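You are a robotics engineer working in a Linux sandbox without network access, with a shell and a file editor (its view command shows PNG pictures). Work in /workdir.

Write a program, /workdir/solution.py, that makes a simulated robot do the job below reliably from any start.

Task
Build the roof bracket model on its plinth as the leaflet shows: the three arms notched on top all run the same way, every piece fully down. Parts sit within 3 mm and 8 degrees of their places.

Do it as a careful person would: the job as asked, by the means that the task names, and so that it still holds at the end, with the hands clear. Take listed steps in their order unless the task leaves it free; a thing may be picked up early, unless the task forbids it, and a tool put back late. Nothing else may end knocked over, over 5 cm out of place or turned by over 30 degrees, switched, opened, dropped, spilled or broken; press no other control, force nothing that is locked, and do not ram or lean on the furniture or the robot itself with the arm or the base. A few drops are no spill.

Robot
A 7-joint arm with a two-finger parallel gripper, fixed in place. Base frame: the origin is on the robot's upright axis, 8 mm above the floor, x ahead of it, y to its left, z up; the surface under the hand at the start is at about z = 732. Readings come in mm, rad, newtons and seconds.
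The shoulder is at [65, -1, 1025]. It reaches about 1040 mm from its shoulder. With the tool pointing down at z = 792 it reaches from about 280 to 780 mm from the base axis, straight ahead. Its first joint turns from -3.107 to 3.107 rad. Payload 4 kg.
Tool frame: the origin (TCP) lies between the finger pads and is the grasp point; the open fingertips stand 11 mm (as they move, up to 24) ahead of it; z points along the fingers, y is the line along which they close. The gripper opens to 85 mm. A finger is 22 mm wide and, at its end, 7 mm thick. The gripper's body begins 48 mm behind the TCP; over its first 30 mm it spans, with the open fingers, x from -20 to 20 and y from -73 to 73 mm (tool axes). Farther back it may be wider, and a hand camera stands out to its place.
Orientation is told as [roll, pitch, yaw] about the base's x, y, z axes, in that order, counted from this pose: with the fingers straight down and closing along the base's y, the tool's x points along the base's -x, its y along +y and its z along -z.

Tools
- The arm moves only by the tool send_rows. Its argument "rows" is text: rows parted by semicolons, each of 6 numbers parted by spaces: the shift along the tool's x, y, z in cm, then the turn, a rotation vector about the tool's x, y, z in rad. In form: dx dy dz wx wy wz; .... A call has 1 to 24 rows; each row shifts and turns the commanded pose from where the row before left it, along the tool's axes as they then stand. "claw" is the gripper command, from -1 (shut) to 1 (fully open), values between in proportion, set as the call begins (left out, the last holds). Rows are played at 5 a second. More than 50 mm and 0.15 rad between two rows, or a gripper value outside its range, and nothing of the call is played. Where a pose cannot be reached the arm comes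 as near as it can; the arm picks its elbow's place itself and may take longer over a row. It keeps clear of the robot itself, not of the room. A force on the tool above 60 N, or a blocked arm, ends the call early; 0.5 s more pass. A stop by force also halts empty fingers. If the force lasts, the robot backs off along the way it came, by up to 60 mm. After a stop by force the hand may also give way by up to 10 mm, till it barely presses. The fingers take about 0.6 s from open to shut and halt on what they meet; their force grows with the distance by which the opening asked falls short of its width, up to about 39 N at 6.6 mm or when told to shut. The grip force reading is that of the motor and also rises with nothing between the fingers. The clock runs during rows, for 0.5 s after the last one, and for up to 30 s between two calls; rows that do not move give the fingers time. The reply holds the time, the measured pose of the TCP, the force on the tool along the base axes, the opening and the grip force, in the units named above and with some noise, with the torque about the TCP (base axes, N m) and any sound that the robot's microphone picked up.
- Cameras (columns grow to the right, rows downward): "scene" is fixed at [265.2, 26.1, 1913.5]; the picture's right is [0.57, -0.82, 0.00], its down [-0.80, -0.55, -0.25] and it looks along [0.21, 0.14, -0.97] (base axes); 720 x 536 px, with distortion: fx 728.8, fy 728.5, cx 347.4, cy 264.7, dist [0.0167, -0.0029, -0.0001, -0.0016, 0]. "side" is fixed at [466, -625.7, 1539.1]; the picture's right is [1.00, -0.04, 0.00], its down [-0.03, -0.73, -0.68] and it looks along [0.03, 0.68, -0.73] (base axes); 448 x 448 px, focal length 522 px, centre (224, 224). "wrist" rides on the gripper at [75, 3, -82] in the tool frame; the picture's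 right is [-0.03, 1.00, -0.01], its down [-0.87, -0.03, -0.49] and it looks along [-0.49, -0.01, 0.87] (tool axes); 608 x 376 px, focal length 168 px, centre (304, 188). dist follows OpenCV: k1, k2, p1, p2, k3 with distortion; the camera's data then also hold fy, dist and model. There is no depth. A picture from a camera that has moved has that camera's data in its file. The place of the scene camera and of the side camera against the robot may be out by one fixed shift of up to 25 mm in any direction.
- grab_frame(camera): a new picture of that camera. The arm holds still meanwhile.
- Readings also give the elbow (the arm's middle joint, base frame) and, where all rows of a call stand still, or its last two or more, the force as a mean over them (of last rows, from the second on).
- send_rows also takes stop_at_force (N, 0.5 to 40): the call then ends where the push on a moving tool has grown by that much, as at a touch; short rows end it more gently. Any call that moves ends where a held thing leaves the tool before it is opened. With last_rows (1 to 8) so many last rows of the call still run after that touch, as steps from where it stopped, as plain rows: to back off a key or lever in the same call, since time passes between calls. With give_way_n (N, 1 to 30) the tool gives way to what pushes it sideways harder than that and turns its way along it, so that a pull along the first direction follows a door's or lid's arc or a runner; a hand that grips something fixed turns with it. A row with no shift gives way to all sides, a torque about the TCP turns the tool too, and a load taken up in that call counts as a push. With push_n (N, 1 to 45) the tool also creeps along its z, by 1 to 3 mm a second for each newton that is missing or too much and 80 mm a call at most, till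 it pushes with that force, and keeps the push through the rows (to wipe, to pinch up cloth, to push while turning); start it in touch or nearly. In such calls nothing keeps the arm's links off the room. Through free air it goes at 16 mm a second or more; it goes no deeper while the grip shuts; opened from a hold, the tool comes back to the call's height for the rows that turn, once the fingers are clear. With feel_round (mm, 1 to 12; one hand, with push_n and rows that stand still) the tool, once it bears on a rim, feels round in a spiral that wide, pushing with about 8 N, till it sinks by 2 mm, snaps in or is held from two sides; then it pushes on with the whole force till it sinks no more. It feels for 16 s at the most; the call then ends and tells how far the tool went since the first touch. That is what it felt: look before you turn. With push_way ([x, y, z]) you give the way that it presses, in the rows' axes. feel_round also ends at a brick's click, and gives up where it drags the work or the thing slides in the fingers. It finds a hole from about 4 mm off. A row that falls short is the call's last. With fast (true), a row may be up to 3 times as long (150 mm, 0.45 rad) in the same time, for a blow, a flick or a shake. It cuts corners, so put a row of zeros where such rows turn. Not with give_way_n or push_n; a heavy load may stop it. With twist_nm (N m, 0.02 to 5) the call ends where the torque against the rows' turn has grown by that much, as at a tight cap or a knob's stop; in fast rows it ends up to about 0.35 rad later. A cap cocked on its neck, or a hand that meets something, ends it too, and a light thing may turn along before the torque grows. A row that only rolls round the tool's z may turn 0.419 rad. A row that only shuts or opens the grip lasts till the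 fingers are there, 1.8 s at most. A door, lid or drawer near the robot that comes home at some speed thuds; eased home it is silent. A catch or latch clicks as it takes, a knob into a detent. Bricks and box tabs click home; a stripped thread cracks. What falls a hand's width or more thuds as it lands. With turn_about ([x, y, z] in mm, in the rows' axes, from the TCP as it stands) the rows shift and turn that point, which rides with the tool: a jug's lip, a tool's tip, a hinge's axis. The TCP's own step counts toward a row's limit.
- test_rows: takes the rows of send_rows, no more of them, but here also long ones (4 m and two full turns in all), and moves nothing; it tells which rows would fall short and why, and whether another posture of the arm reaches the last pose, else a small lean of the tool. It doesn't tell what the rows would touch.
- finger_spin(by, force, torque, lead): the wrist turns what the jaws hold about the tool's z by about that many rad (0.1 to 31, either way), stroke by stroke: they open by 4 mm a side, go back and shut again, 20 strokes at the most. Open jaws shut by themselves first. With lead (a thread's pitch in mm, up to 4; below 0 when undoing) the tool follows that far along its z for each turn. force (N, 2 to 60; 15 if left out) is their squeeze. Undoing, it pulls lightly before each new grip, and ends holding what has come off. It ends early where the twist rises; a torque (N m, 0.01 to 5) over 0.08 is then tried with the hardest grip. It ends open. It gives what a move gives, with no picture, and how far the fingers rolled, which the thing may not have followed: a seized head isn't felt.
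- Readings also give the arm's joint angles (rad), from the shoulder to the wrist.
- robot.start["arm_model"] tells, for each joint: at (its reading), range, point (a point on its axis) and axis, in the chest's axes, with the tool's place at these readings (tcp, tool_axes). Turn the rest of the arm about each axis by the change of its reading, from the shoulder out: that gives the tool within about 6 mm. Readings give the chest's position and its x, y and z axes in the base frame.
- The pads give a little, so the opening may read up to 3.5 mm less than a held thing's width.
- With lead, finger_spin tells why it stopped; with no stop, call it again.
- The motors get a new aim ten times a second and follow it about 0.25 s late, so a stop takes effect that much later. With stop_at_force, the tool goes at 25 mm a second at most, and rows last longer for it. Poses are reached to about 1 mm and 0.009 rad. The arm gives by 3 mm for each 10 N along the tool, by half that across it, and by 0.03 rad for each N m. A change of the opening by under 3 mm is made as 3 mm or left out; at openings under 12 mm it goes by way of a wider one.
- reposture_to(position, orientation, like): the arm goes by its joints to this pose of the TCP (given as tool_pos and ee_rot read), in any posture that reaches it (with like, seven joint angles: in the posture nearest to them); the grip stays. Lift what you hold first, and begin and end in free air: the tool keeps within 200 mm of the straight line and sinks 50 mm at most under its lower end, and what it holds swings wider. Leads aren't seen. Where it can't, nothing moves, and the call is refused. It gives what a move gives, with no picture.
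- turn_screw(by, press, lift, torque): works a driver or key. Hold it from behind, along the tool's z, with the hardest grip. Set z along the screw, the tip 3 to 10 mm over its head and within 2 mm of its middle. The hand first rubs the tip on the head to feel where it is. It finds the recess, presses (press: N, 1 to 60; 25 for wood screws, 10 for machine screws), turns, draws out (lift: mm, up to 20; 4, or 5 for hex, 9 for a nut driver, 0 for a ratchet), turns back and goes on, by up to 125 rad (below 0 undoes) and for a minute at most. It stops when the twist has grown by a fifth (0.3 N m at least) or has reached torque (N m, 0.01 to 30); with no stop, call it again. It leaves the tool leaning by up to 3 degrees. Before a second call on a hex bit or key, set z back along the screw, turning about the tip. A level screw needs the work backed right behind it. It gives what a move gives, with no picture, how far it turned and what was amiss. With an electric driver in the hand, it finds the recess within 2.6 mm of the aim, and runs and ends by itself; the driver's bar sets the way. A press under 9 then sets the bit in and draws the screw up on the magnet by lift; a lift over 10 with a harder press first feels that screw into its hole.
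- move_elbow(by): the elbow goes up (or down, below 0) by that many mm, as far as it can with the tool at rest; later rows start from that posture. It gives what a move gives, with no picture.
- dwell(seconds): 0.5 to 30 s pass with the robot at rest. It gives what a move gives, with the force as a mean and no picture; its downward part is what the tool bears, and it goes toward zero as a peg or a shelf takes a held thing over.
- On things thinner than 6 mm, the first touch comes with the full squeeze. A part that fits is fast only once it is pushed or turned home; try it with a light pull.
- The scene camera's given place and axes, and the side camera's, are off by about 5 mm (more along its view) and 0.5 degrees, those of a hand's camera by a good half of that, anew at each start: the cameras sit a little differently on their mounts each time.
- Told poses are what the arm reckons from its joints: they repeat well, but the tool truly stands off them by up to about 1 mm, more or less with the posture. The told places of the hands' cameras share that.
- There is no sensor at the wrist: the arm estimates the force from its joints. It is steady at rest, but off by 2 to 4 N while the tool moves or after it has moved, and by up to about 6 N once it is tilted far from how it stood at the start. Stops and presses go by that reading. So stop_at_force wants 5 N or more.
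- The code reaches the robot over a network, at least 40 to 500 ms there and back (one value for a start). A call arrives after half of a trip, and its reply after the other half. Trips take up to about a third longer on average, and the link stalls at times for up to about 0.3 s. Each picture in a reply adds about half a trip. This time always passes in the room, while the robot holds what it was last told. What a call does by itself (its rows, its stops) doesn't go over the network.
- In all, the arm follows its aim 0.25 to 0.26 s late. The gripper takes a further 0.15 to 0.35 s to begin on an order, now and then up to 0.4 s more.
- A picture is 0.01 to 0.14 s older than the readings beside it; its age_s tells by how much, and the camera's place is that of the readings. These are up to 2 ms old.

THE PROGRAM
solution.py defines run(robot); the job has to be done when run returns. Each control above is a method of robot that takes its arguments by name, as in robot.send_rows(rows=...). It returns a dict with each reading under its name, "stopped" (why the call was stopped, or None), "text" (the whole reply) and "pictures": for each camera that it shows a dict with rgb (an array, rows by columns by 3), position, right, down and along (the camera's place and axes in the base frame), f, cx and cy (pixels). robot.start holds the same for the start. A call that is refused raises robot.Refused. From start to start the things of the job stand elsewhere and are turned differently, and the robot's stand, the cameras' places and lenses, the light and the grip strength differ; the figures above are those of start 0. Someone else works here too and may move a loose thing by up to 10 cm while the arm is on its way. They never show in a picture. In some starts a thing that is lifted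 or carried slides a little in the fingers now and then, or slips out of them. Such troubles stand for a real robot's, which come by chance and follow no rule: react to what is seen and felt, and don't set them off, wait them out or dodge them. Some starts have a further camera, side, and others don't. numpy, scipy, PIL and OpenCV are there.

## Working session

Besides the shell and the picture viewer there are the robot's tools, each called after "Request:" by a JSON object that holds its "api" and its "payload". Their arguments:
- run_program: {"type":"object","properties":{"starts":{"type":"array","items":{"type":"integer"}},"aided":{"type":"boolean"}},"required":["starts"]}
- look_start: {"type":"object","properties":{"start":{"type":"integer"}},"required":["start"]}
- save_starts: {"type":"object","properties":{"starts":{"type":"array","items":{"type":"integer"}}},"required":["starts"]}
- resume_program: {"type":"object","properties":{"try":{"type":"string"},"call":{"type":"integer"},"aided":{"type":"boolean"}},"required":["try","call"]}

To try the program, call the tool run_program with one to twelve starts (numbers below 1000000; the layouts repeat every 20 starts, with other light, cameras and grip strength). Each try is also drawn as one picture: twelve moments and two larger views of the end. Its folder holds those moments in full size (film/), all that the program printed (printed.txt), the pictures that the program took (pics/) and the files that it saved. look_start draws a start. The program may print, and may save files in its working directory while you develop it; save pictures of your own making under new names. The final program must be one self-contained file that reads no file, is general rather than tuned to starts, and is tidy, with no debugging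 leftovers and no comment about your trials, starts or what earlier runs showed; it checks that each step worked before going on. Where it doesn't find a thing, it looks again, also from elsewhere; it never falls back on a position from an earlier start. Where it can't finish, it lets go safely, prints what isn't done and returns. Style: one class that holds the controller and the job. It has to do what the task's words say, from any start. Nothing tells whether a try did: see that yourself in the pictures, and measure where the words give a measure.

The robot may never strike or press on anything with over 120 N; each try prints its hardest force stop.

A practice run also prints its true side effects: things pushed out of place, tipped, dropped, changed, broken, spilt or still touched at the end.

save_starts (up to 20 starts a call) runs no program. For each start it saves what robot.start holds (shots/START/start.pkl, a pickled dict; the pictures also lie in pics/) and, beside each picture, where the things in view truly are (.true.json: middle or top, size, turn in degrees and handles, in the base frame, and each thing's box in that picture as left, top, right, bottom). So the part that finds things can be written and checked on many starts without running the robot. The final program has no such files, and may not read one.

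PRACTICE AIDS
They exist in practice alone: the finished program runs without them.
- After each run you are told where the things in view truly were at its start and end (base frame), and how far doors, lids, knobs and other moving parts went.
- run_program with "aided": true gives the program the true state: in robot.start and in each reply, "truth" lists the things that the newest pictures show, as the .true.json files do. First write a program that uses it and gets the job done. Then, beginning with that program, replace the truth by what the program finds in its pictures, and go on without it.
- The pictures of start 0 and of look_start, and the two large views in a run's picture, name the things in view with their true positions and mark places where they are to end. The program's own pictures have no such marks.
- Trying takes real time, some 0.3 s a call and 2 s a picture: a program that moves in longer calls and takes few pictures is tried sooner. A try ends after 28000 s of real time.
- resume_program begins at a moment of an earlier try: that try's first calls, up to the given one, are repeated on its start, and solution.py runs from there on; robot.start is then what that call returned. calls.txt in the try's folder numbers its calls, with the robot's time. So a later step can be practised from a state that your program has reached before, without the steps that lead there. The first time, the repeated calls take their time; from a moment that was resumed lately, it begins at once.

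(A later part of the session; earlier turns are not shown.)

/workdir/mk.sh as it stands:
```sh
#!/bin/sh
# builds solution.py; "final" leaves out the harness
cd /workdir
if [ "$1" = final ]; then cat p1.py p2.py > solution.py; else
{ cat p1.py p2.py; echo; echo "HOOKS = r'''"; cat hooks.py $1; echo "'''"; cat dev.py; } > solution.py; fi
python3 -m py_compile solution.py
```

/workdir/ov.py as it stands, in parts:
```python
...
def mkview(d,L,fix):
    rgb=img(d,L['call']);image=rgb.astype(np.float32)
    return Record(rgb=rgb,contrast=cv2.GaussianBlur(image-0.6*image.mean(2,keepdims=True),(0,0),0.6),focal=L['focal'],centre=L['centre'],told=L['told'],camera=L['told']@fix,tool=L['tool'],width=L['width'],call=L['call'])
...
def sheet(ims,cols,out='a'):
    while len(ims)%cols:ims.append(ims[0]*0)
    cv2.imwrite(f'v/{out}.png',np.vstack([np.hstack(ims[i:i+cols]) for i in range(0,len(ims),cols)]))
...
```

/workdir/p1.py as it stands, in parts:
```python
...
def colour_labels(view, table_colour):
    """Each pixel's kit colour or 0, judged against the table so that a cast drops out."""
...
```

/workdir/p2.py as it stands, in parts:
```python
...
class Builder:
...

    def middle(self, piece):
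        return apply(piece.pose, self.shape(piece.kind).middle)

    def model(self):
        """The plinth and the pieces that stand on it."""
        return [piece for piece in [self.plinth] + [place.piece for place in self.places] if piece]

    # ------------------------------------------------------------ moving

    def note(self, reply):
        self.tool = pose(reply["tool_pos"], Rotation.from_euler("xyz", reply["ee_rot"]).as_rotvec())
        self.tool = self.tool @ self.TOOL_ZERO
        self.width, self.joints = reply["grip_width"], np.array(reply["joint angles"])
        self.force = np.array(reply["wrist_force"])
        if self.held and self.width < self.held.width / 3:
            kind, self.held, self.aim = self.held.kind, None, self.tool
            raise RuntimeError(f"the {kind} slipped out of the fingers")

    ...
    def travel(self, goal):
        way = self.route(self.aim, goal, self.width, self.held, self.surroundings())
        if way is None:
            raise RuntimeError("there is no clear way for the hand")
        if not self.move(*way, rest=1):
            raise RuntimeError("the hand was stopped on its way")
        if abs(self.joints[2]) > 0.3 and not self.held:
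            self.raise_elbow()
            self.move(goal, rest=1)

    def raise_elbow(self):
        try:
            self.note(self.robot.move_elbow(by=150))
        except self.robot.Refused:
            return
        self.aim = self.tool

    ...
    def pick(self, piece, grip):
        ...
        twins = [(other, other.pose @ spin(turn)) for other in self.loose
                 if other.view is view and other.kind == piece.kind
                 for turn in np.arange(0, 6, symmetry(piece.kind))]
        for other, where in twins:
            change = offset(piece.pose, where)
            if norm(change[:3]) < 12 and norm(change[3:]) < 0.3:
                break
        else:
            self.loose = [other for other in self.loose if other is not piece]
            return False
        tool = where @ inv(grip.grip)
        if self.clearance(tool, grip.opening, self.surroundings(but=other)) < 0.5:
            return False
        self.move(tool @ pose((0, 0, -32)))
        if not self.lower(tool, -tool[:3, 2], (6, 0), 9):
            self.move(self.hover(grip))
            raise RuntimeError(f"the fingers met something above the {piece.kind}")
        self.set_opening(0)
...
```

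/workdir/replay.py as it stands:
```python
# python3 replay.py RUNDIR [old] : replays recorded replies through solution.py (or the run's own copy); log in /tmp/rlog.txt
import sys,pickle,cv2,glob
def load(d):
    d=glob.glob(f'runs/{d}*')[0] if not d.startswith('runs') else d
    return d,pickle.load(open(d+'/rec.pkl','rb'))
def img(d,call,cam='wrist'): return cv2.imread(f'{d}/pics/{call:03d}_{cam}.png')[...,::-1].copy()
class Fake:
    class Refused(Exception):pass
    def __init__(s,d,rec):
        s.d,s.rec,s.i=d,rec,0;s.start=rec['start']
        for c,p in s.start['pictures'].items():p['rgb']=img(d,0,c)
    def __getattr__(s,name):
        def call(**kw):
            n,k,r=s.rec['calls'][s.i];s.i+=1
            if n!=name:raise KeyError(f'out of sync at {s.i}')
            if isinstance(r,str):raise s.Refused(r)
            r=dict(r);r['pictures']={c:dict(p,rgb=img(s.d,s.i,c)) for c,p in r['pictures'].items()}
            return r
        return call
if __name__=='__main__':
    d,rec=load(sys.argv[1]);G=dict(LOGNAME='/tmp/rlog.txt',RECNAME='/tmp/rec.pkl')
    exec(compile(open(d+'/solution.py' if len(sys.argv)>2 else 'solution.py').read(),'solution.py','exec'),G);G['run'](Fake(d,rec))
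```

Request:
{"api": "run_program", "payload": {"starts": [0], "aided": true}}

```text
start 0: the program ran to its end; ended at 260 s after 148 calls; force stops 0; side effects: gong block11 is still touched; picture: runs/010_start0/film.png
truly, at the start (base frame, mm): stone plinth middle [481.0, 167.0, 752.0], turned -66.0 degrees; model column middle [288.0, 152.0, 763.0], turned -90.0 degrees; large cap block middle [696.0, -135.0, 748.0], turned -39.0 degrees; lower short arm middle [378.0, 287.0, 749.0], turned -83.0 degrees; upper short arm middle [523.0, -52.0, 749.0], turned 49.0 degrees; small bearing block middle [185.0, 462.0, 743.0], turned 165.0 degrees; small bearing block middle [285.0, 470.0, 743.0], turned -44.0 degrees; small bearing block middle [415.0, 394.0, 743.0], turned 163.0 degrees; small bearing block middle [482.0, 454.0, 743.0], turned -100.0 degrees; lower long arm middle [253.0, 339.0, 749.0], turned -127.0 degrees; upper long arm middle [774.0, 67.0, 749.0], turned -140.0 degrees; small bearing block middle [881.0, 134.0, 743.0], turned 130.0 degrees; small bearing block middle [547.0, 65.0, 743.0], turned -18.0 degrees; small bearing block middle [674.0, 59.0, 743.0], turned -89.0 degrees; small bearing block middle [763.0, -68.0, 743.0], turned -86.0 degrees; lower roof beam middle [507.0, 673.0, 746.0], turned 113.0 degrees
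truly, at the end (base frame, mm): stone plinth middle [481.0, 167.0, 752.0], turned -66.0 degrees; model column middle [481.0, 166.0, 794.0], turned -66.0 degrees; large cap block middle [482.0, 166.0, 830.0], turned 24.0 degrees; lower short arm middle [482.0, 167.0, 851.0], turned -156.0 degrees; upper short arm middle [482.0, 167.0, 851.0], turned -66.0 degrees; small bearing block middle [185.0, 462.0, 743.0], turned 165.0 degrees; small bearing block middle [285.0, 470.0, 743.0], turned -44.0 degrees; small bearing block middle [415.0, 394.0, 743.0], turned 163.0 degrees; small bearing block middle [482.0, 454.0, 743.0], turned -100.0 degrees; lower long arm middle [253.0, 339.0, 749.0], turned -127.0 degrees; upper long arm middle [774.0, 67.0, 749.0], turned -140.0 degrees; small bearing block middle [881.0, 134.0, 743.0], turned 130.0 degrees; small bearing block middle [547.0, 66.0, 743.0], turned -18.0 degrees; small bearing block middle [674.0, 59.0, 743.0], turned -89.0 degrees; small bearing block middle [763.0, -68.0, 743.0], turned -86.0 degrees; lower roof beam middle [507.0, 673.0, 746.0], turned 113.0 degrees
  File "solution.py", line 1335, in g
    try: return f(s, *a, **k)
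                ~^^^^^^^^^^^^
  File "solution.py", line 978, in pick
    self.loose.remove(other)
    ~~~~~~~~~~~~~~~~~^^^^^^^
ValueError: The truth value of an array with more than one element is ambiguous. Use a.any() or a.all()
```

```bash
cd /workdir && cat runs/010_start0/log.txt | cut -c1-200 | head -130
```

```text
[0 0s] survey
[11 14s]  raise_elbow
[15 18s]  raise_elbow
[21 26s]  raise_elbow
[24 28s]  cal 1 (477.4,171.1,732.3 y24.0 t0.0) scale 0.95 fix [-0.00 -0.00 0.00 | 0.03 0.03 0.02] T[stone plint [-3.6, 4.1, 0.3] y0.0 t0]
[24 28s]  cal 8 (479.9,167.3,735.0 y24.3 t0.0) scale 0.94 fix [0.65 3.10 1.86 | 0.04 0.19 -0.26] T[stone plint [-1.1, 0.3, 2.8] y0.3 t0]
[32 46s]  raise_elbow
[40 59s]  raise_elbow
[43 61s]  cal 15 (480.8,166.6,733.0 y24.2 t0.0) scale 0.95 fix [0.84 2.83 2.53 | -0.13 0.22 -0.11] T[stone plint [-0.2, -0.4, 1.0] y0.2 t0]
[43 61s]   column(288.4,151.9,733.0 y91.4 t0.0) sup 0.89 rng 287 T[model colum [0.4, -0.1, 0.8] y1.4 t0]
[43 61s]   lower long(253.6,339.1,732.9 y52.8 t0.0) sup 0.95 rng 356 T[lower long  [0.6, 0.1, 0.5] y-0.2 t0]
[43 61s]   block(185.6,462.2,733.0 y164.2 t0.0) sup 0.81 rng 414 T[small beari [0.6, 0.2, 0.2] y-0.8 t0]
[43 61s]   lower beam(508.2,674.1,733.0 y113.7 t0.0) sup 0.76 rng 510 T[lower roof  [1.2, 1.1, 0.1] y0.7 t0]
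[43 61s]   lower short(378.6,287.3,732.9 y96.6 t0.0) sup 0.79 rng 237 T[lower short [0.6, 0.3, 0.5] y-0.4 t0]
[43 61s]   block(285.9,469.8,733.0 y136.0 t0.0) sup 0.9 rng 395 T[small beari [0.9, -0.2, 0.2] y-0.0 t0]
[43 61s]   block(482.9,454.2,733.0 y80.7 t0.0) sup 0.84 rng 405 T[small beari [0.9, 0.2, 0.2] y0.7 t0]
[43 61s]   block(416.0,393.6,733.0 y163.0 t0.0) sup 0.79 rng 393 T[small beari [1.0, -0.4, 0.2] y0.0 t0]
[43 61s]   upper long(774.3,66.5,733.0 y39.8 t0.0) sup 0.82 rng 462 T[upper long  [0.3, -0.5, 0.5] y-0.2 t0]
[43 61s]   block(882.5,134.1,733.0 y131.4 t0.0) sup 0.78 rng 505 T[small beari [1.5, 0.1, 0.2] y1.4 t0]
[43 61s]   block(673.9,59.4,733.0 y91.0 t0.0) sup 0.78 rng 272 T[small beari [-0.1, 0.4, 0.2] y-0.0 t0]
[43 61s]   block(547.3,65.3,733.0 y162.5 t0.0) sup 0.83 rng 218 T[small beari [0.3, 0.3, 0.2] y0.5 t0]
[43 61s]   upper short(523.6,-52.6,733.0 y49.0 t0.0) sup 0.95 rng 405 T[upper short [0.6, -0.6, 0.5] y-0.0 t0]
[43 61s]   cap(697.4,-135.6,733.0 y50.5 t0.0) sup 0.79 rng 440 T[large cap b [1.4, -0.6, -0.0] y-0.5 t0]
[43 61s]   block(763.4,-68.1,733.0 y94.3 t0.0) sup 0.79 rng 435 T[small beari [0.4, -0.1, 0.2] y0.3 t0]
[43 61s]   upper beam(710.7,-204.5,732.9 y41.1 t0.0) sup 0.82 rng 414 T?
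[43 61s] pick column(288.4,151.9,733.0 y91.4 t0.0) column(288.4,151.9,775.9 y1.4 t180.0)
[46 91s] not picked
[46 91s] search column
[49 102s]  raise_elbow
[52 105s] pick column(289.9,152.3,733.0 y-2.1 t0.0) column(289.9,152.3,775.9 y-2.1 t180.0)
[55 116s]  raise_elbow
[61 125s]  lowered True [0.12 -0.04 -0.66 | -0.01 -0.05 0.01] [1.1, -0.5, -2.6]
[63 129s] picked w 41.5 exp 41.67 grip [-0.35 -0.12 -0.65 | -0.22 0.29 -0.45] q3 0.36
[63 129s] put_on list1
[65 131s]  held [0.58 -0.17 -0.03 | 0.01 0.07 -1.80] T[model colum [0.2, -0.1, 0.2] y0.1 t0]
[65 131s]  bearers [0.02 -0.19 0.00 | -0.00 -0.00 0.03]
[67 134s]  lowered True [-0.54 -0.29 -20.14 | -0.10 0.16 0.34] [0.8, 0.9, -2.6]
[68 134s]  held [0.16 -0.09 0.01 | -0.03 -0.08 0.04] T[model colum [0.2, 0.6, 0.6] y0.9 t0]
[68 134s]  bearers [0.11 0.08 0.00 | 0.00 -0.00 0.04]
[71 138s]  lowered True [0.40 0.94 -12.65 | 0.39 0.13 -0.18] [0.4, -0.1, -3.2]
[72 142s]  STOP stopped in row 16: the force on the tool changed by as much as was ask [480.9, 165.9, 807.2] [1.4, -1.1, -1.7]
[72 142s]  at release [0.37 -0.51 30.65 | 0.28 -0.12 0.18] [1.4, -1.1, -1.7] T[model colum [0.5, 0.0, 0.4] y0.4 t0]
[72 142s]  release 8
[75 146s]  inspect column(0.0,0.0,30.3 y0.0 t0.0)
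[76 146s]  inspected [0.27 -0.09 0.00 | -0.00 0.00 -0.21] nominal z 30.3 T[model colum [0.3, 0.5, 0.1] y0.0 t0]
[76 146s] pick cap(697.4,-135.6,733.0 y50.5 t0.0) cap(694.4,-139.2,760.1 y-39.5 t180.0)
[78 151s]  raise_elbow
[84 160s]  lowered True [-0.10 0.17 -0.08 | 0.17 0.11 0.19] [1.3, 0.8, -2.4]
[86 163s] picked w 51.3 exp 51.14 grip [-4.73 -0.11 -0.18 | -0.01 -0.00 -0.00] q3 0.4
[86 163s] put_on list1
[88 166s]  held [-0.09 0.02 -0.10 | 0.00 -0.02 0.09] T[large cap b [0.1, -0.3, 0.2] y-0.8 t0]
[88 166s]  bearers [0.16 -0.05 -0.00 | -0.00 -0.00 -0.05]
[90 170s]  lowered True [-0.05 0.12 -19.56 | 0.02 0.12 0.04] [1.7, -0.1, -2.8]
[91 170s]  held [-0.04 0.11 -0.08 | 0.05 -0.01 0.08] T[large cap b [0.2, 0.8, 0.2] y-0.7 t0]
[91 170s]  bearers [0.01 -0.03 0.00 | -0.00 -0.00 -0.06]
[94 174s]  lowered True [0.28 0.43 -12.98 | 0.03 0.07 -0.03] [1.5, 0.3, -1.8]
[95 178s]  STOP stopped in row 17: the force on the tool changed by as much as was ask [481.8, 166.2, 842.7] [1.5, -0.9, -1.5]
[95 178s]  at release [0.66 -0.75 82.27 | -0.03 -0.08 90.03] [1.5, -0.9, -1.5] T[large cap b [-0.1, 0.1, 0.3] y0.3 t0]
[95 178s]  release 8
[98 182s]  inspect cap(0.0,0.0,82.4 y0.0 t0.0)
[99 182s]  inspected [0.43 -0.55 0.00 | 0.00 -0.00 0.36] nominal z 82.38 T[large cap b [-0.4, 0.2, 0.4] y0.6 t0]
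[99 182s] pick lower short(378.6,287.3,732.9 y96.6 t0.0) lower short(375.7,311.8,771.3 y96.6 t180.0)
[105 192s]  lowered True [-0.08 -0.10 -0.13 | -0.23 0.23 0.07] [2.2, 0.0, -1.4]
[107 195s] picked w 18.7 exp 18.94 grip [-0.05 0.00 -0.23 | 0.00 0.23 0.00] q3 -0.19
[107 195s] put_on list1
[109 199s]  held [-0.49 -0.14 -0.07 | -0.01 0.09 -0.09] T[lower short [-0.0, -0.1, 0.5] y-0.0 t0]
[109 199s]  bearers [0.15 -0.29 -0.00 | 0.00 -0.00 0.09]
[111 202s]  lowered True [0.45 -0.53 -19.80 | 0.22 -0.10 0.34] [2.0, 0.1, -1.3]
[112 202s]  held [0.11 -0.03 0.00 | -0.01 0.02 0.03] T[lower short [-0.2, 0.1, 0.8] y0.0 t0]
[112 202s]  bearers [0.04 -0.01 -0.00 | 0.00 -0.00 0.22]
[115 206s]  lowered True [0.81 -0.18 -12.70 | 0.21 -0.06 -0.00] [1.1, 0.2, -3.0]
[116 210s]  STOP stopped in row 17: the force on the tool changed by as much as was ask [504.9, 177.0, 873.1] [0.9, 0.8, -1.5]
[116 210s]  at release [1.18 -0.39 101.40 | 0.21 0.18 0.21] [0.9, 0.8, -1.5] T[lower short [0.3, -0.4, -0.0] y0.4 t0]
[116 210s]  release 8
[119 214s]  inspect lower short(0.0,0.0,101.3 y0.0 t0.0)
[120 214s]  inspected [1.30 -0.39 0.00 | 0.00 -0.00 0.36] nominal z 101.32 T[lower short [0.3, -0.3, -0.1] y0.6 t0]
[120 214s] pick upper short(523.6,-52.6,733.0 y49.0 t0.0) upper short(539.7,-34.1,771.3 y49.0 t180.0)
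[126 224s]  lowered True [0.00 -0.07 -0.09 | -0.18 0.05 -0.23] [1.3, -0.8, -1.7]
[128 227s] picked w 18.7 exp 18.94 grip [-0.11 0.00 -0.17 | 0.01 0.05 0.00] q3 0.01
[128 227s] put_on list1
[130 232s]  held [1.17 -0.07 -0.04 | 0.00 0.11 -0.05] T[upper short [0.8, 0.4, 0.3] y0.5 t0]
[130 232s]  bearers [0.08 -0.11 -0.00 | -0.00 0.00 0.22] [0.20 0.22 -0.00 | 0.00 0.00 0.00]
[132 235s]  lowered True [0.08 0.02 -21.16 | 0.29 0.13 0.22] [0.6, 1.1, -2.3]
[133 235s]  held [0.79 -0.03 -0.02 | 0.00 0.01 -0.04] T[upper short [0.7, -0.6, 0.4] y0.5 t0]
[133 235s]  bearers [-0.02 -0.06 -0.00 | -0.00 0.00 -0.14] [-0.01 0.22 -0.00 | 0.00 0.00 -0.18]
[136 239s]  lowered True [0.43 0.25 -15.24 | 0.40 0.23 0.05] [1.6, 0.1, -3.9]
[137 244s]  STOP stopped in row 18: the force on the tool changed by as much as was ask [491.3, 145.9, 873.2] [1.0, 0.0, -1.4]
[137 244s]  at release [0.95 -0.46 101.52 | 0.14 -0.31 -89.83] [1.0, 0.0, -1.4] T[lower short [-0.1, -0.5, 0.1] y0.4 t0]
[137 244s]  release 8
[140 248s]  inspect upper short(0.0,0.0,101.3 y90.0 t0.0)
[141 248s]  inspected [-0.42 -1.17 0.00 | -0.00 0.00 0.11] nominal z 101.32 T[lower short [0.2, -0.4, -0.1] y0.3 t0]
[141 248s] pick block(546.6,65.3,733.0 y162.3 t0.0) block(548.8,64.5,763.0 y-17.7 t172.0)
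[147 258s]  lowered True [-0.08 -0.31 -0.58 | 0.38 -0.06 -0.16] [1.5, 0.9, -1.7]
[148 260s] Traceback (most recent call last):
  File "solution.py", line 1372, in run
    b.run()
    ~~~~~^^
  File "solution.py", line 1242, in run
    self.advance()
    ~~~~~~~~~~~~^^
  File "solution.py", line 1231, in advance
    elif self.pick(piece, grip):
         ~~~~~~~~~^^^^^^^^^^^^^
  File "solution.py", line 1351, in g
    r = f(s, *a, **k)
  File "solution.py", line 1335, in g
    try: return f(s, *a, **k)
                ~^^^^^^^^^^^^
  File "solution.py", line 978, in pick
    self.loose.remove(other)
    ~~~~~~~~~~~~~~~~~^^^^^^^
ValueError: The truth value of an array with more than one element is ambiguous. Use a.any() or a.all()

[148 260s] END cpu 36.82 looks 34
```

```bash
cd /workdir && python3 - <<'E'
from replay import *
d,rec=load('010')
for i,(n,k,r) in enumerate(rec['calls'][:110]):
    if n=='move_elbow' or (i+1<len(rec['calls']) and rec['calls'][i+1][0]=='move_elbow'): print(i+1,n,r['t'],r['joint angles'],r['elbow'],r['text'][:100].replace('\n',' ') if n=='move_elbow' else '')
print(rec['calls'][71][2]['text'])
E
python3 ov.py 010 2 1.5 46 58 65 68
```

```text
11 send_rows 13.6 [0.454, 0.552, 0.356, 1.166, -0.183, 1.456, 1.707] [262.9, 92.0, 1381.8] 
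12 move_elbow 14.7 [0.456, 0.552, 0.356, 1.166, -0.183, 1.456, 1.707] [262.1, 93.0, 1381.8] t: 14.7 tool_pos: [571.0, 137.7, 1034.8] ee_rot: [-0.002, -0.002, -1.307] wrist_force: [0.8, -0.3, -
15 send_rows 18.2 [0.204, 0.564, 0.459, 1.164, -0.243, 1.468, 1.747] [284.0, 39.9, 1378.8] 
16 move_elbow 19.8 [0.075, 0.546, 0.216, 1.157, -0.115, 1.45, 1.655] [279.9, 10.9, 1383.2] t: 19.8 tool_pos: [589.8, -20.2, 1035.1] ee_rot: [0.0, 0.003, -1.613] wrist_force: [1.3, -0.6, -2.4]
21 send_rows 25.7 [-0.447, 0.55, 0.356, 1.166, -0.187, 1.45, 1.712] [257.9, -101.1, 1382.0] 
22 move_elbow 26.8 [-0.447, 0.55, 0.356, 1.166, -0.187, 1.45, 1.712] [257.9, -101.1, 1382.0] t: 26.8 tool_pos: [487.0, -315.1, 1035.2] ee_rot: [0.005, 0.002, -2.204] wrist_force: [1.9, -0.3, -2
32 send_rows 45.8 [1.126, 0.695, 0.724, 1.803, -0.194, 0.836, -0.005] [184.0, 242.9, 1345.0] 
33 move_elbow 47.9 [0.791, 0.609, 0.202, 1.789, 0.234, 0.841, -0.405] [234.0, 167.9, 1368.9] t: 47.9 tool_pos: [452.9, 193.6, 845.0] ee_rot: [0.299, -0.002, -2.761] wrist_force: [1.5, 0.3, -2.5
40 send_rows 58.6 [0.927, 0.463, 0.609, 1.829, -0.325, 0.948, -2.098] [179.9, 149.0, 1400.0] 
41 move_elbow 60.0 [0.805, 0.44, 0.429, 1.826, -0.229, 0.923, -2.192] [189.8, 125.9, 1403.9] t: 60.0 tool_pos: [429.1, 201.9, 904.6] ee_rot: [0.002, -0.004, 1.222] wrist_force: [1.6, 1.1, -3.9]
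49 send_rows 101.5 [1.059, 0.682, -0.838, 1.129, 0.485, 1.525, 1.234] [194.9, 225.1, 1354.0] 
50 move_elbow 103.5 [1.285, 0.579, -0.332, 1.14, 0.18, 1.456, 1.443] [130.0, 217.0, 1378.1] t: 103.5 tool_pos: [117.8, 528.0, 1032.3] ee_rot: [-0.005, 0.002, -0.111] wrist_force: [1.9, 0.2, -2
55 send_rows 115.7 [0.946, 0.3, 0.424, 2.375, -0.258, 0.508, -0.344] [139.0, 100.0, 1425.8] 
56 move_elbow 116.8 [0.946, 0.3, 0.424, 2.375, -0.258, 0.508, -0.344] [139.0, 100.0, 1425.8] t: 116.8 tool_pos: [279.9, 152.7, 840.6] ee_rot: [-0.002, -0.002, 3.111] wrist_force: [2.3, 0.3, -1.
78 send_rows 150.9 [0.0, 1.011, 0.513, 1.011, -0.456, 1.222, -0.236] [418.0, -6.1, 1246.0] 
79 move_elbow 152.2 [-0.037, 0.998, 0.417, 1.009, -0.37, 1.203, -0.279] [414.9, -19.0, 1250.0] t: 152.2 tool_pos: [684.2, -131.5, 825.3] ee_rot: [0.004, 0.0, 2.449] wrist_force: [1.4, -0.2, -2.8]
t: 141.9
tool_pos: [480.9, 165.9, 807.2]
ee_rot: [-0.009, 0.007, -2.677]
wrist_force: [1.4, -1.1, -1.7]
wrist_torque: [0.16, 0.31, 0.07]
grip_width: 41.5
grasp_force: 39.2
joint angles: [0.522, 0.649, 0.232, 1.824, -0.236, 0.691, 0.311]
elbow: [284.1, 123.0, 1359.1]
joints allow a turn about the tool's z of: [4.189, -4.014]
chest position: [0.2, -0.0, 1024.7]
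chest axes: [[1.0, 0.0, 0.0], [0.0, 1.0, 0.0], [0.0, 0.0, 1.0]]
stopped in row 16: the force on the tool changed by as much as was asked; the commanded pose now lies on the row's line, as far along as the tool got[ WARN:0@0.161] global loadsave.cpp:275 findDecoder imread_('runs/010_start0/pics/046_wrist.png'): can't open/read file: check file path/integrity
Traceback (most recent call last):
  File "/workdir/ov.py", line 26, in <module>
    L=min(rec['looks'],key=lambda L:abs(L['call']-c));S=L[when];v=mkview(d,L,S['fix'])
                                                                  ~~~~~~^^^^^^^^^^^^^^
  File "/workdir/ov.py", line 6, in mkview
    rgb=img(d,L['call']);image=rgb.astype(np.float32)
  File "/workdir/replay.py", line 6, in img
    def img(d,call,cam='wrist'): return cv2.imread(f'{d}/pics/{call:03d}_{cam}.png')[...,::-1].copy()
                                        ~~~~~~~~~~~~~~~~~~~~~~~~~~~~~~~~~~~~~~~~~~~~^^^^^^^^^^
TypeError: 'NoneType' object is not subscriptable
```

View /workdir/v/a.png

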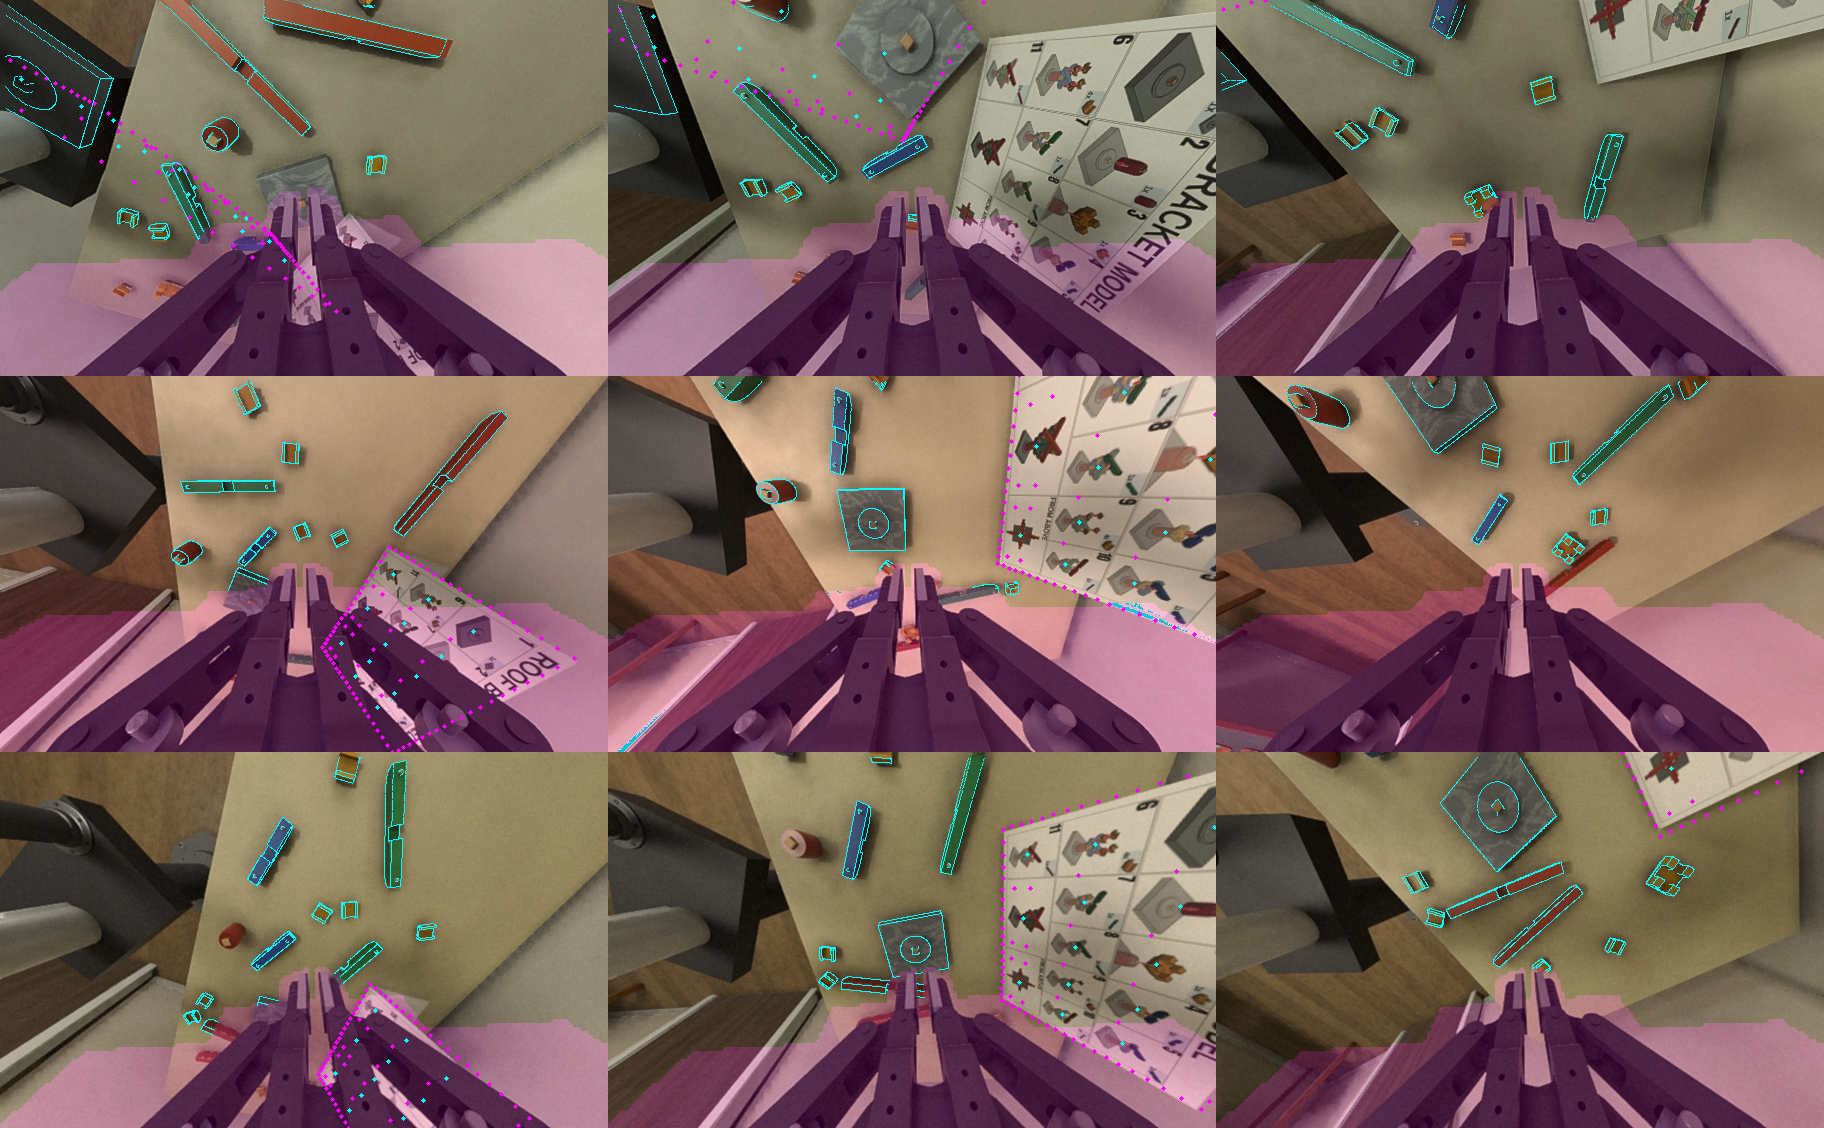

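```bash
cd /workdir && rm v/a.png; ls runs/010_start0/pics/*.png | xargs -n1 basename | tr '\n' ' '; grep grab runs/010_start0/calls.txt | cut -d' ' -f1 | tr '\n' ' '
```

```text
000_scene.png 000_side.png 000_wrist.png 004_wrist.png 007_wrist.png 009_wrist.png 011_wrist.png 016_wrist.png 021_wrist.png 023_wrist.png 028_wrist.png 032_wrist.png 035_wrist.png 037_wrist.png 042_wrist.png 045_wrist.png 047_wrist.png 052_wrist.png 056_wrist.png 064_wrist.png 072_wrist.png 081_wrist.png 084_wrist.png 094_wrist.png 100_wrist.png 108_wrist.png 111_wrist.png 121_wrist.png 124_wrist.png 132_wrist.png 136_wrist.png 145_wrist.png 148_wrist.png 156_wrist.png 159_wrist.png 168_wrist.png 172_wrist.png 4 6 8 10 14 18 20 24 27 29 31 35 37 39 43 46 52 58 65 68 76 81 88 91 99 102 109 112 120 123 130 133 141 144 
```

```bash
cd /workdir && python3 - <<'E'
s=open('replay.py').read()
s=s.replace("def img(d,call,cam='wrist'): return cv2.imread(f'{d}/pics/{call:03d}_{cam}.png')[...,::-1].copy()",
'''import functools
@functools.lru_cache(99)
def files(d):
    rec=load(d)[1];g=[i+1 for i,c in enumerate(rec['calls']) if c[0]=='grab_frame']
    f=sorted(glob.glob(d+'/pics/*.png'),key=lambda x:int(x.split('/')[-1].split('_')[0]))
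    return dict(zip(g,f[len(f)-len(g):]))
def img(d,call,cam='wrist'): return cv2.imread(files(d)[call] if call else f'{d}/pics/000_{cam}.png')[...,::-1].copy()''')
open('replay.py','w').write(s)
s=open('p2.py').read()
s=s.replace("        self.loose.remove(other)\n","        self.forget(other)\n").replace("            self.loose = [other for other in self.loose if other is not piece]\n","            self.forget(piece)\n")
s=s.replace('''    # ------------------------------------------------------------ moving
''','''    def forget(self, piece):
        self.loose = [other for other in self.loose if other is not piece]

    # ------------------------------------------------------------ moving
''').replace("abs(self.joints[2]) > 0.3","abs(self.joints[2]) > 0.55")
open('p2.py','w').write(s)
E
python3 ov.py 010 2 1.2 46 58 65 68
```

```text
(no output)
```

View /workdir/v/a.png

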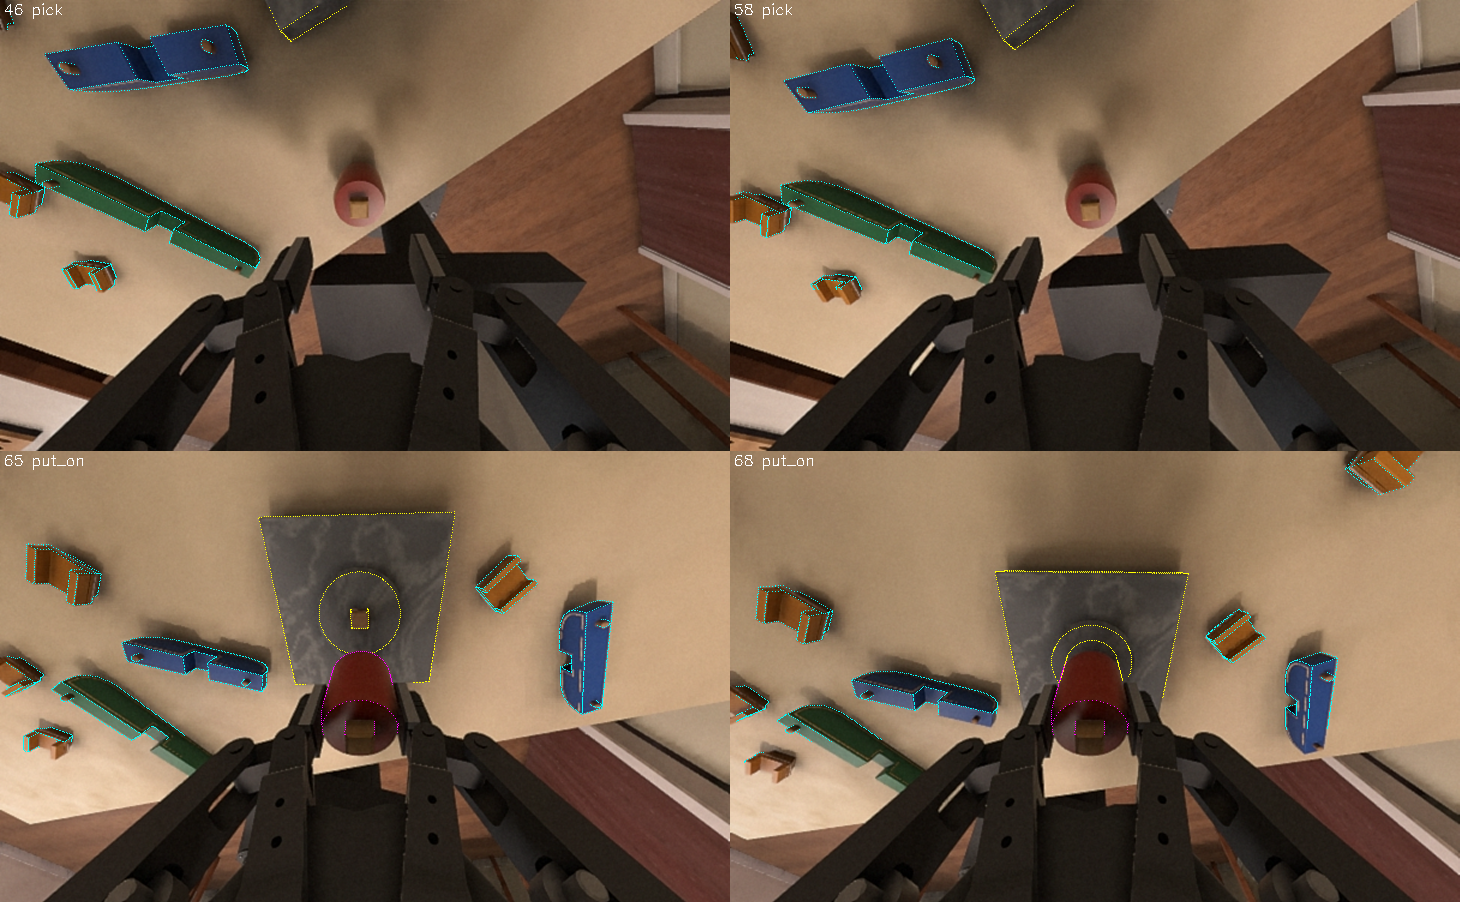

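```bash
cd /workdir && ./mk.sh
```

```text
(no output)
```

Request:
{"api": "run_program", "payload": {"starts": [0], "aided": true}}

```text
start 0: the program ran to its end; ended at 121 s after 54 calls; force stops 0; side effects: none; picture: runs/011_start0/film.png
truly, at the start (base frame, mm): stone plinth middle [481.0, 167.0, 752.0], turned -66.0 degrees; model column middle [288.0, 152.0, 763.0], turned -90.0 degrees; large cap block middle [696.0, -135.0, 748.0], turned -39.0 degrees; lower short arm middle [378.0, 287.0, 749.0], turned -83.0 degrees; upper short arm middle [523.0, -52.0, 749.0], turned 49.0 degrees; small bearing block middle [185.0, 462.0, 743.0], turned 165.0 degrees; small bearing block middle [285.0, 470.0, 743.0], turned -44.0 degrees; small bearing block middle [415.0, 394.0, 743.0], turned 163.0 degrees; small bearing block middle [482.0, 454.0, 743.0], turned -100.0 degrees; lower long arm middle [253.0, 339.0, 749.0], turned -127.0 degrees; upper long arm middle [774.0, 67.0, 749.0], turned -140.0 degrees; small bearing block middle [881.0, 134.0, 743.0], turned 130.0 degrees; small bearing block middle [547.0, 65.0, 743.0], turned -18.0 degrees; small bearing block middle [674.0, 59.0, 743.0], turned -89.0 degrees; small bearing block middle [763.0, -68.0, 743.0], turned -86.0 degrees; lower roof beam middle [507.0, 673.0, 746.0], turned 113.0 degrees
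truly, at the end (base frame, mm): stone plinth middle [481.0, 167.0, 752.0], turned -66.0 degrees; model column middle [288.0, 152.0, 763.0], turned -90.0 degrees; large cap block middle [696.0, -135.0, 748.0], turned -39.0 degrees; lower short arm middle [378.0, 287.0, 749.0], turned -83.0 degrees; upper short arm middle [523.0, -52.0, 749.0], turned 49.0 degrees; small bearing block middle [185.0, 462.0, 743.0], turned 165.0 degrees; small bearing block middle [285.0, 470.0, 743.0], turned -44.0 degrees; small bearing block middle [415.0, 394.0, 743.0], turned 163.0 degrees; small bearing block middle [482.0, 454.0, 743.0], turned -100.0 degrees; lower long arm middle [253.0, 339.0, 749.0], turned -127.0 degrees; upper long arm middle [774.0, 67.0, 749.0], turned -140.0 degrees; small bearing block middle [881.0, 134.0, 743.0], turned 130.0 degrees; small bearing block middle [547.0, 65.0, 743.0], turned -18.0 degrees; small bearing block middle [674.0, 59.0, 743.0], turned -89.0 degrees; small bearing block middle [763.0, -68.0, 743.0], turned -86.0 degrees; lower roof beam middle [507.0, 673.0, 746.0], turned 113.0 degrees
line 827, in update_table
    piece = self.recognise(view, unexplained, hidden, colour, spots[0])
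  File "solution.py", line 777, in recognise
    merit = fit.score / fit.seen + 0.5 * guess.cover / most - 0.06 * guess.tipped
            ~~~~~~~~~~^~~~~~~~~~
ZeroDivisionError: float division by zero
```

```bash
cd /workdir && cat > lab.py <<'E'
# python3 lab.py RUN calls.. : picture and labels side by side
from ov import *
pal=np.uint8([(0,0,0),(0,0,255),(0,160,255),(0,200,0),(255,60,0),(160,160,160)])
if __name__=='__main__':
    d,rec=load(sys.argv[1]);ims=[]
    for c in map(int,sys.argv[2:]):
        L=min(rec['looks'],key=lambda L:abs(L['call']-c));S=rec['looks'][-1]['after'];v=mkview(d,L,S['fix'])
        ims+=[v.rgb[...,::-1],pal[colour_labels(v,S['colour'])]]
    sheet(ims,2)
E
python3 lab.py 010 46 14 141; python3 - <<'E'
from ov import *
d,rec=load('010');L=[L for L in rec['looks'] if L['call']==46][0];v=mkview(d,L,np.eye(4));tc=L['after']['colour'];print(tc)
image = cv2.GaussianBlur(v.rgb.astype(np.float32), (0, 0), 0.8) / tc
red, green, blue = np.moveaxis(image, 2, 0);bright = image.max(2)
warm, yellow = red - (green + blue) / 2, 0.866 * (green - blue)
hue, strength = np.degrees(np.arctan2(yellow, warm)), np.hypot(warm, yellow) / (bright + 0.05)
for y in range(120,195,6):print(y,[(v.rgb[y,x].tolist(),int(hue[y,x]),round(float(strength[y,x]),2)) for x in (285,299)])
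E
```

```text
[160. 132. 101.]
120 [([112, 92, 70], 21, 0.02), ([96, 74, 53], 25, 0.09)]
126 [([109, 87, 66], 8, 0.03), ([85, 65, 47], 30, 0.11)]
132 [([98, 79, 59], 25, 0.03), ([66, 49, 34], 26, 0.16)]
138 [([90, 72, 56], -5, 0.03), ([64, 32, 19], 13, 0.41)]
144 [([97, 63, 46], 8, 0.21), ([76, 31, 20], 8, 0.49)]
150 [([94, 52, 36], 8, 0.35), ([97, 42, 32], 0, 0.42)]
156 [([125, 59, 49], -3, 0.4), ([126, 67, 59], -13, 0.3)]
162 [([131, 60, 51], -7, 0.39), ([70, 45, 40], -26, 0.17)]
168 [([134, 68, 58], -10, 0.33), ([113, 78, 45], 34, 0.33)]
174 [([142, 74, 63], -11, 0.31), ([165, 123, 82], 32, 0.18)]
180 [([144, 79, 71], -15, 0.28), ([171, 126, 85], 26, 0.17)]
186 [([193, 160, 130], -119, 0.06), ([169, 115, 102], -48, 0.15)]
192 [([192, 158, 129], -117, 0.06), ([197, 164, 135], -126, 0.07)]
```

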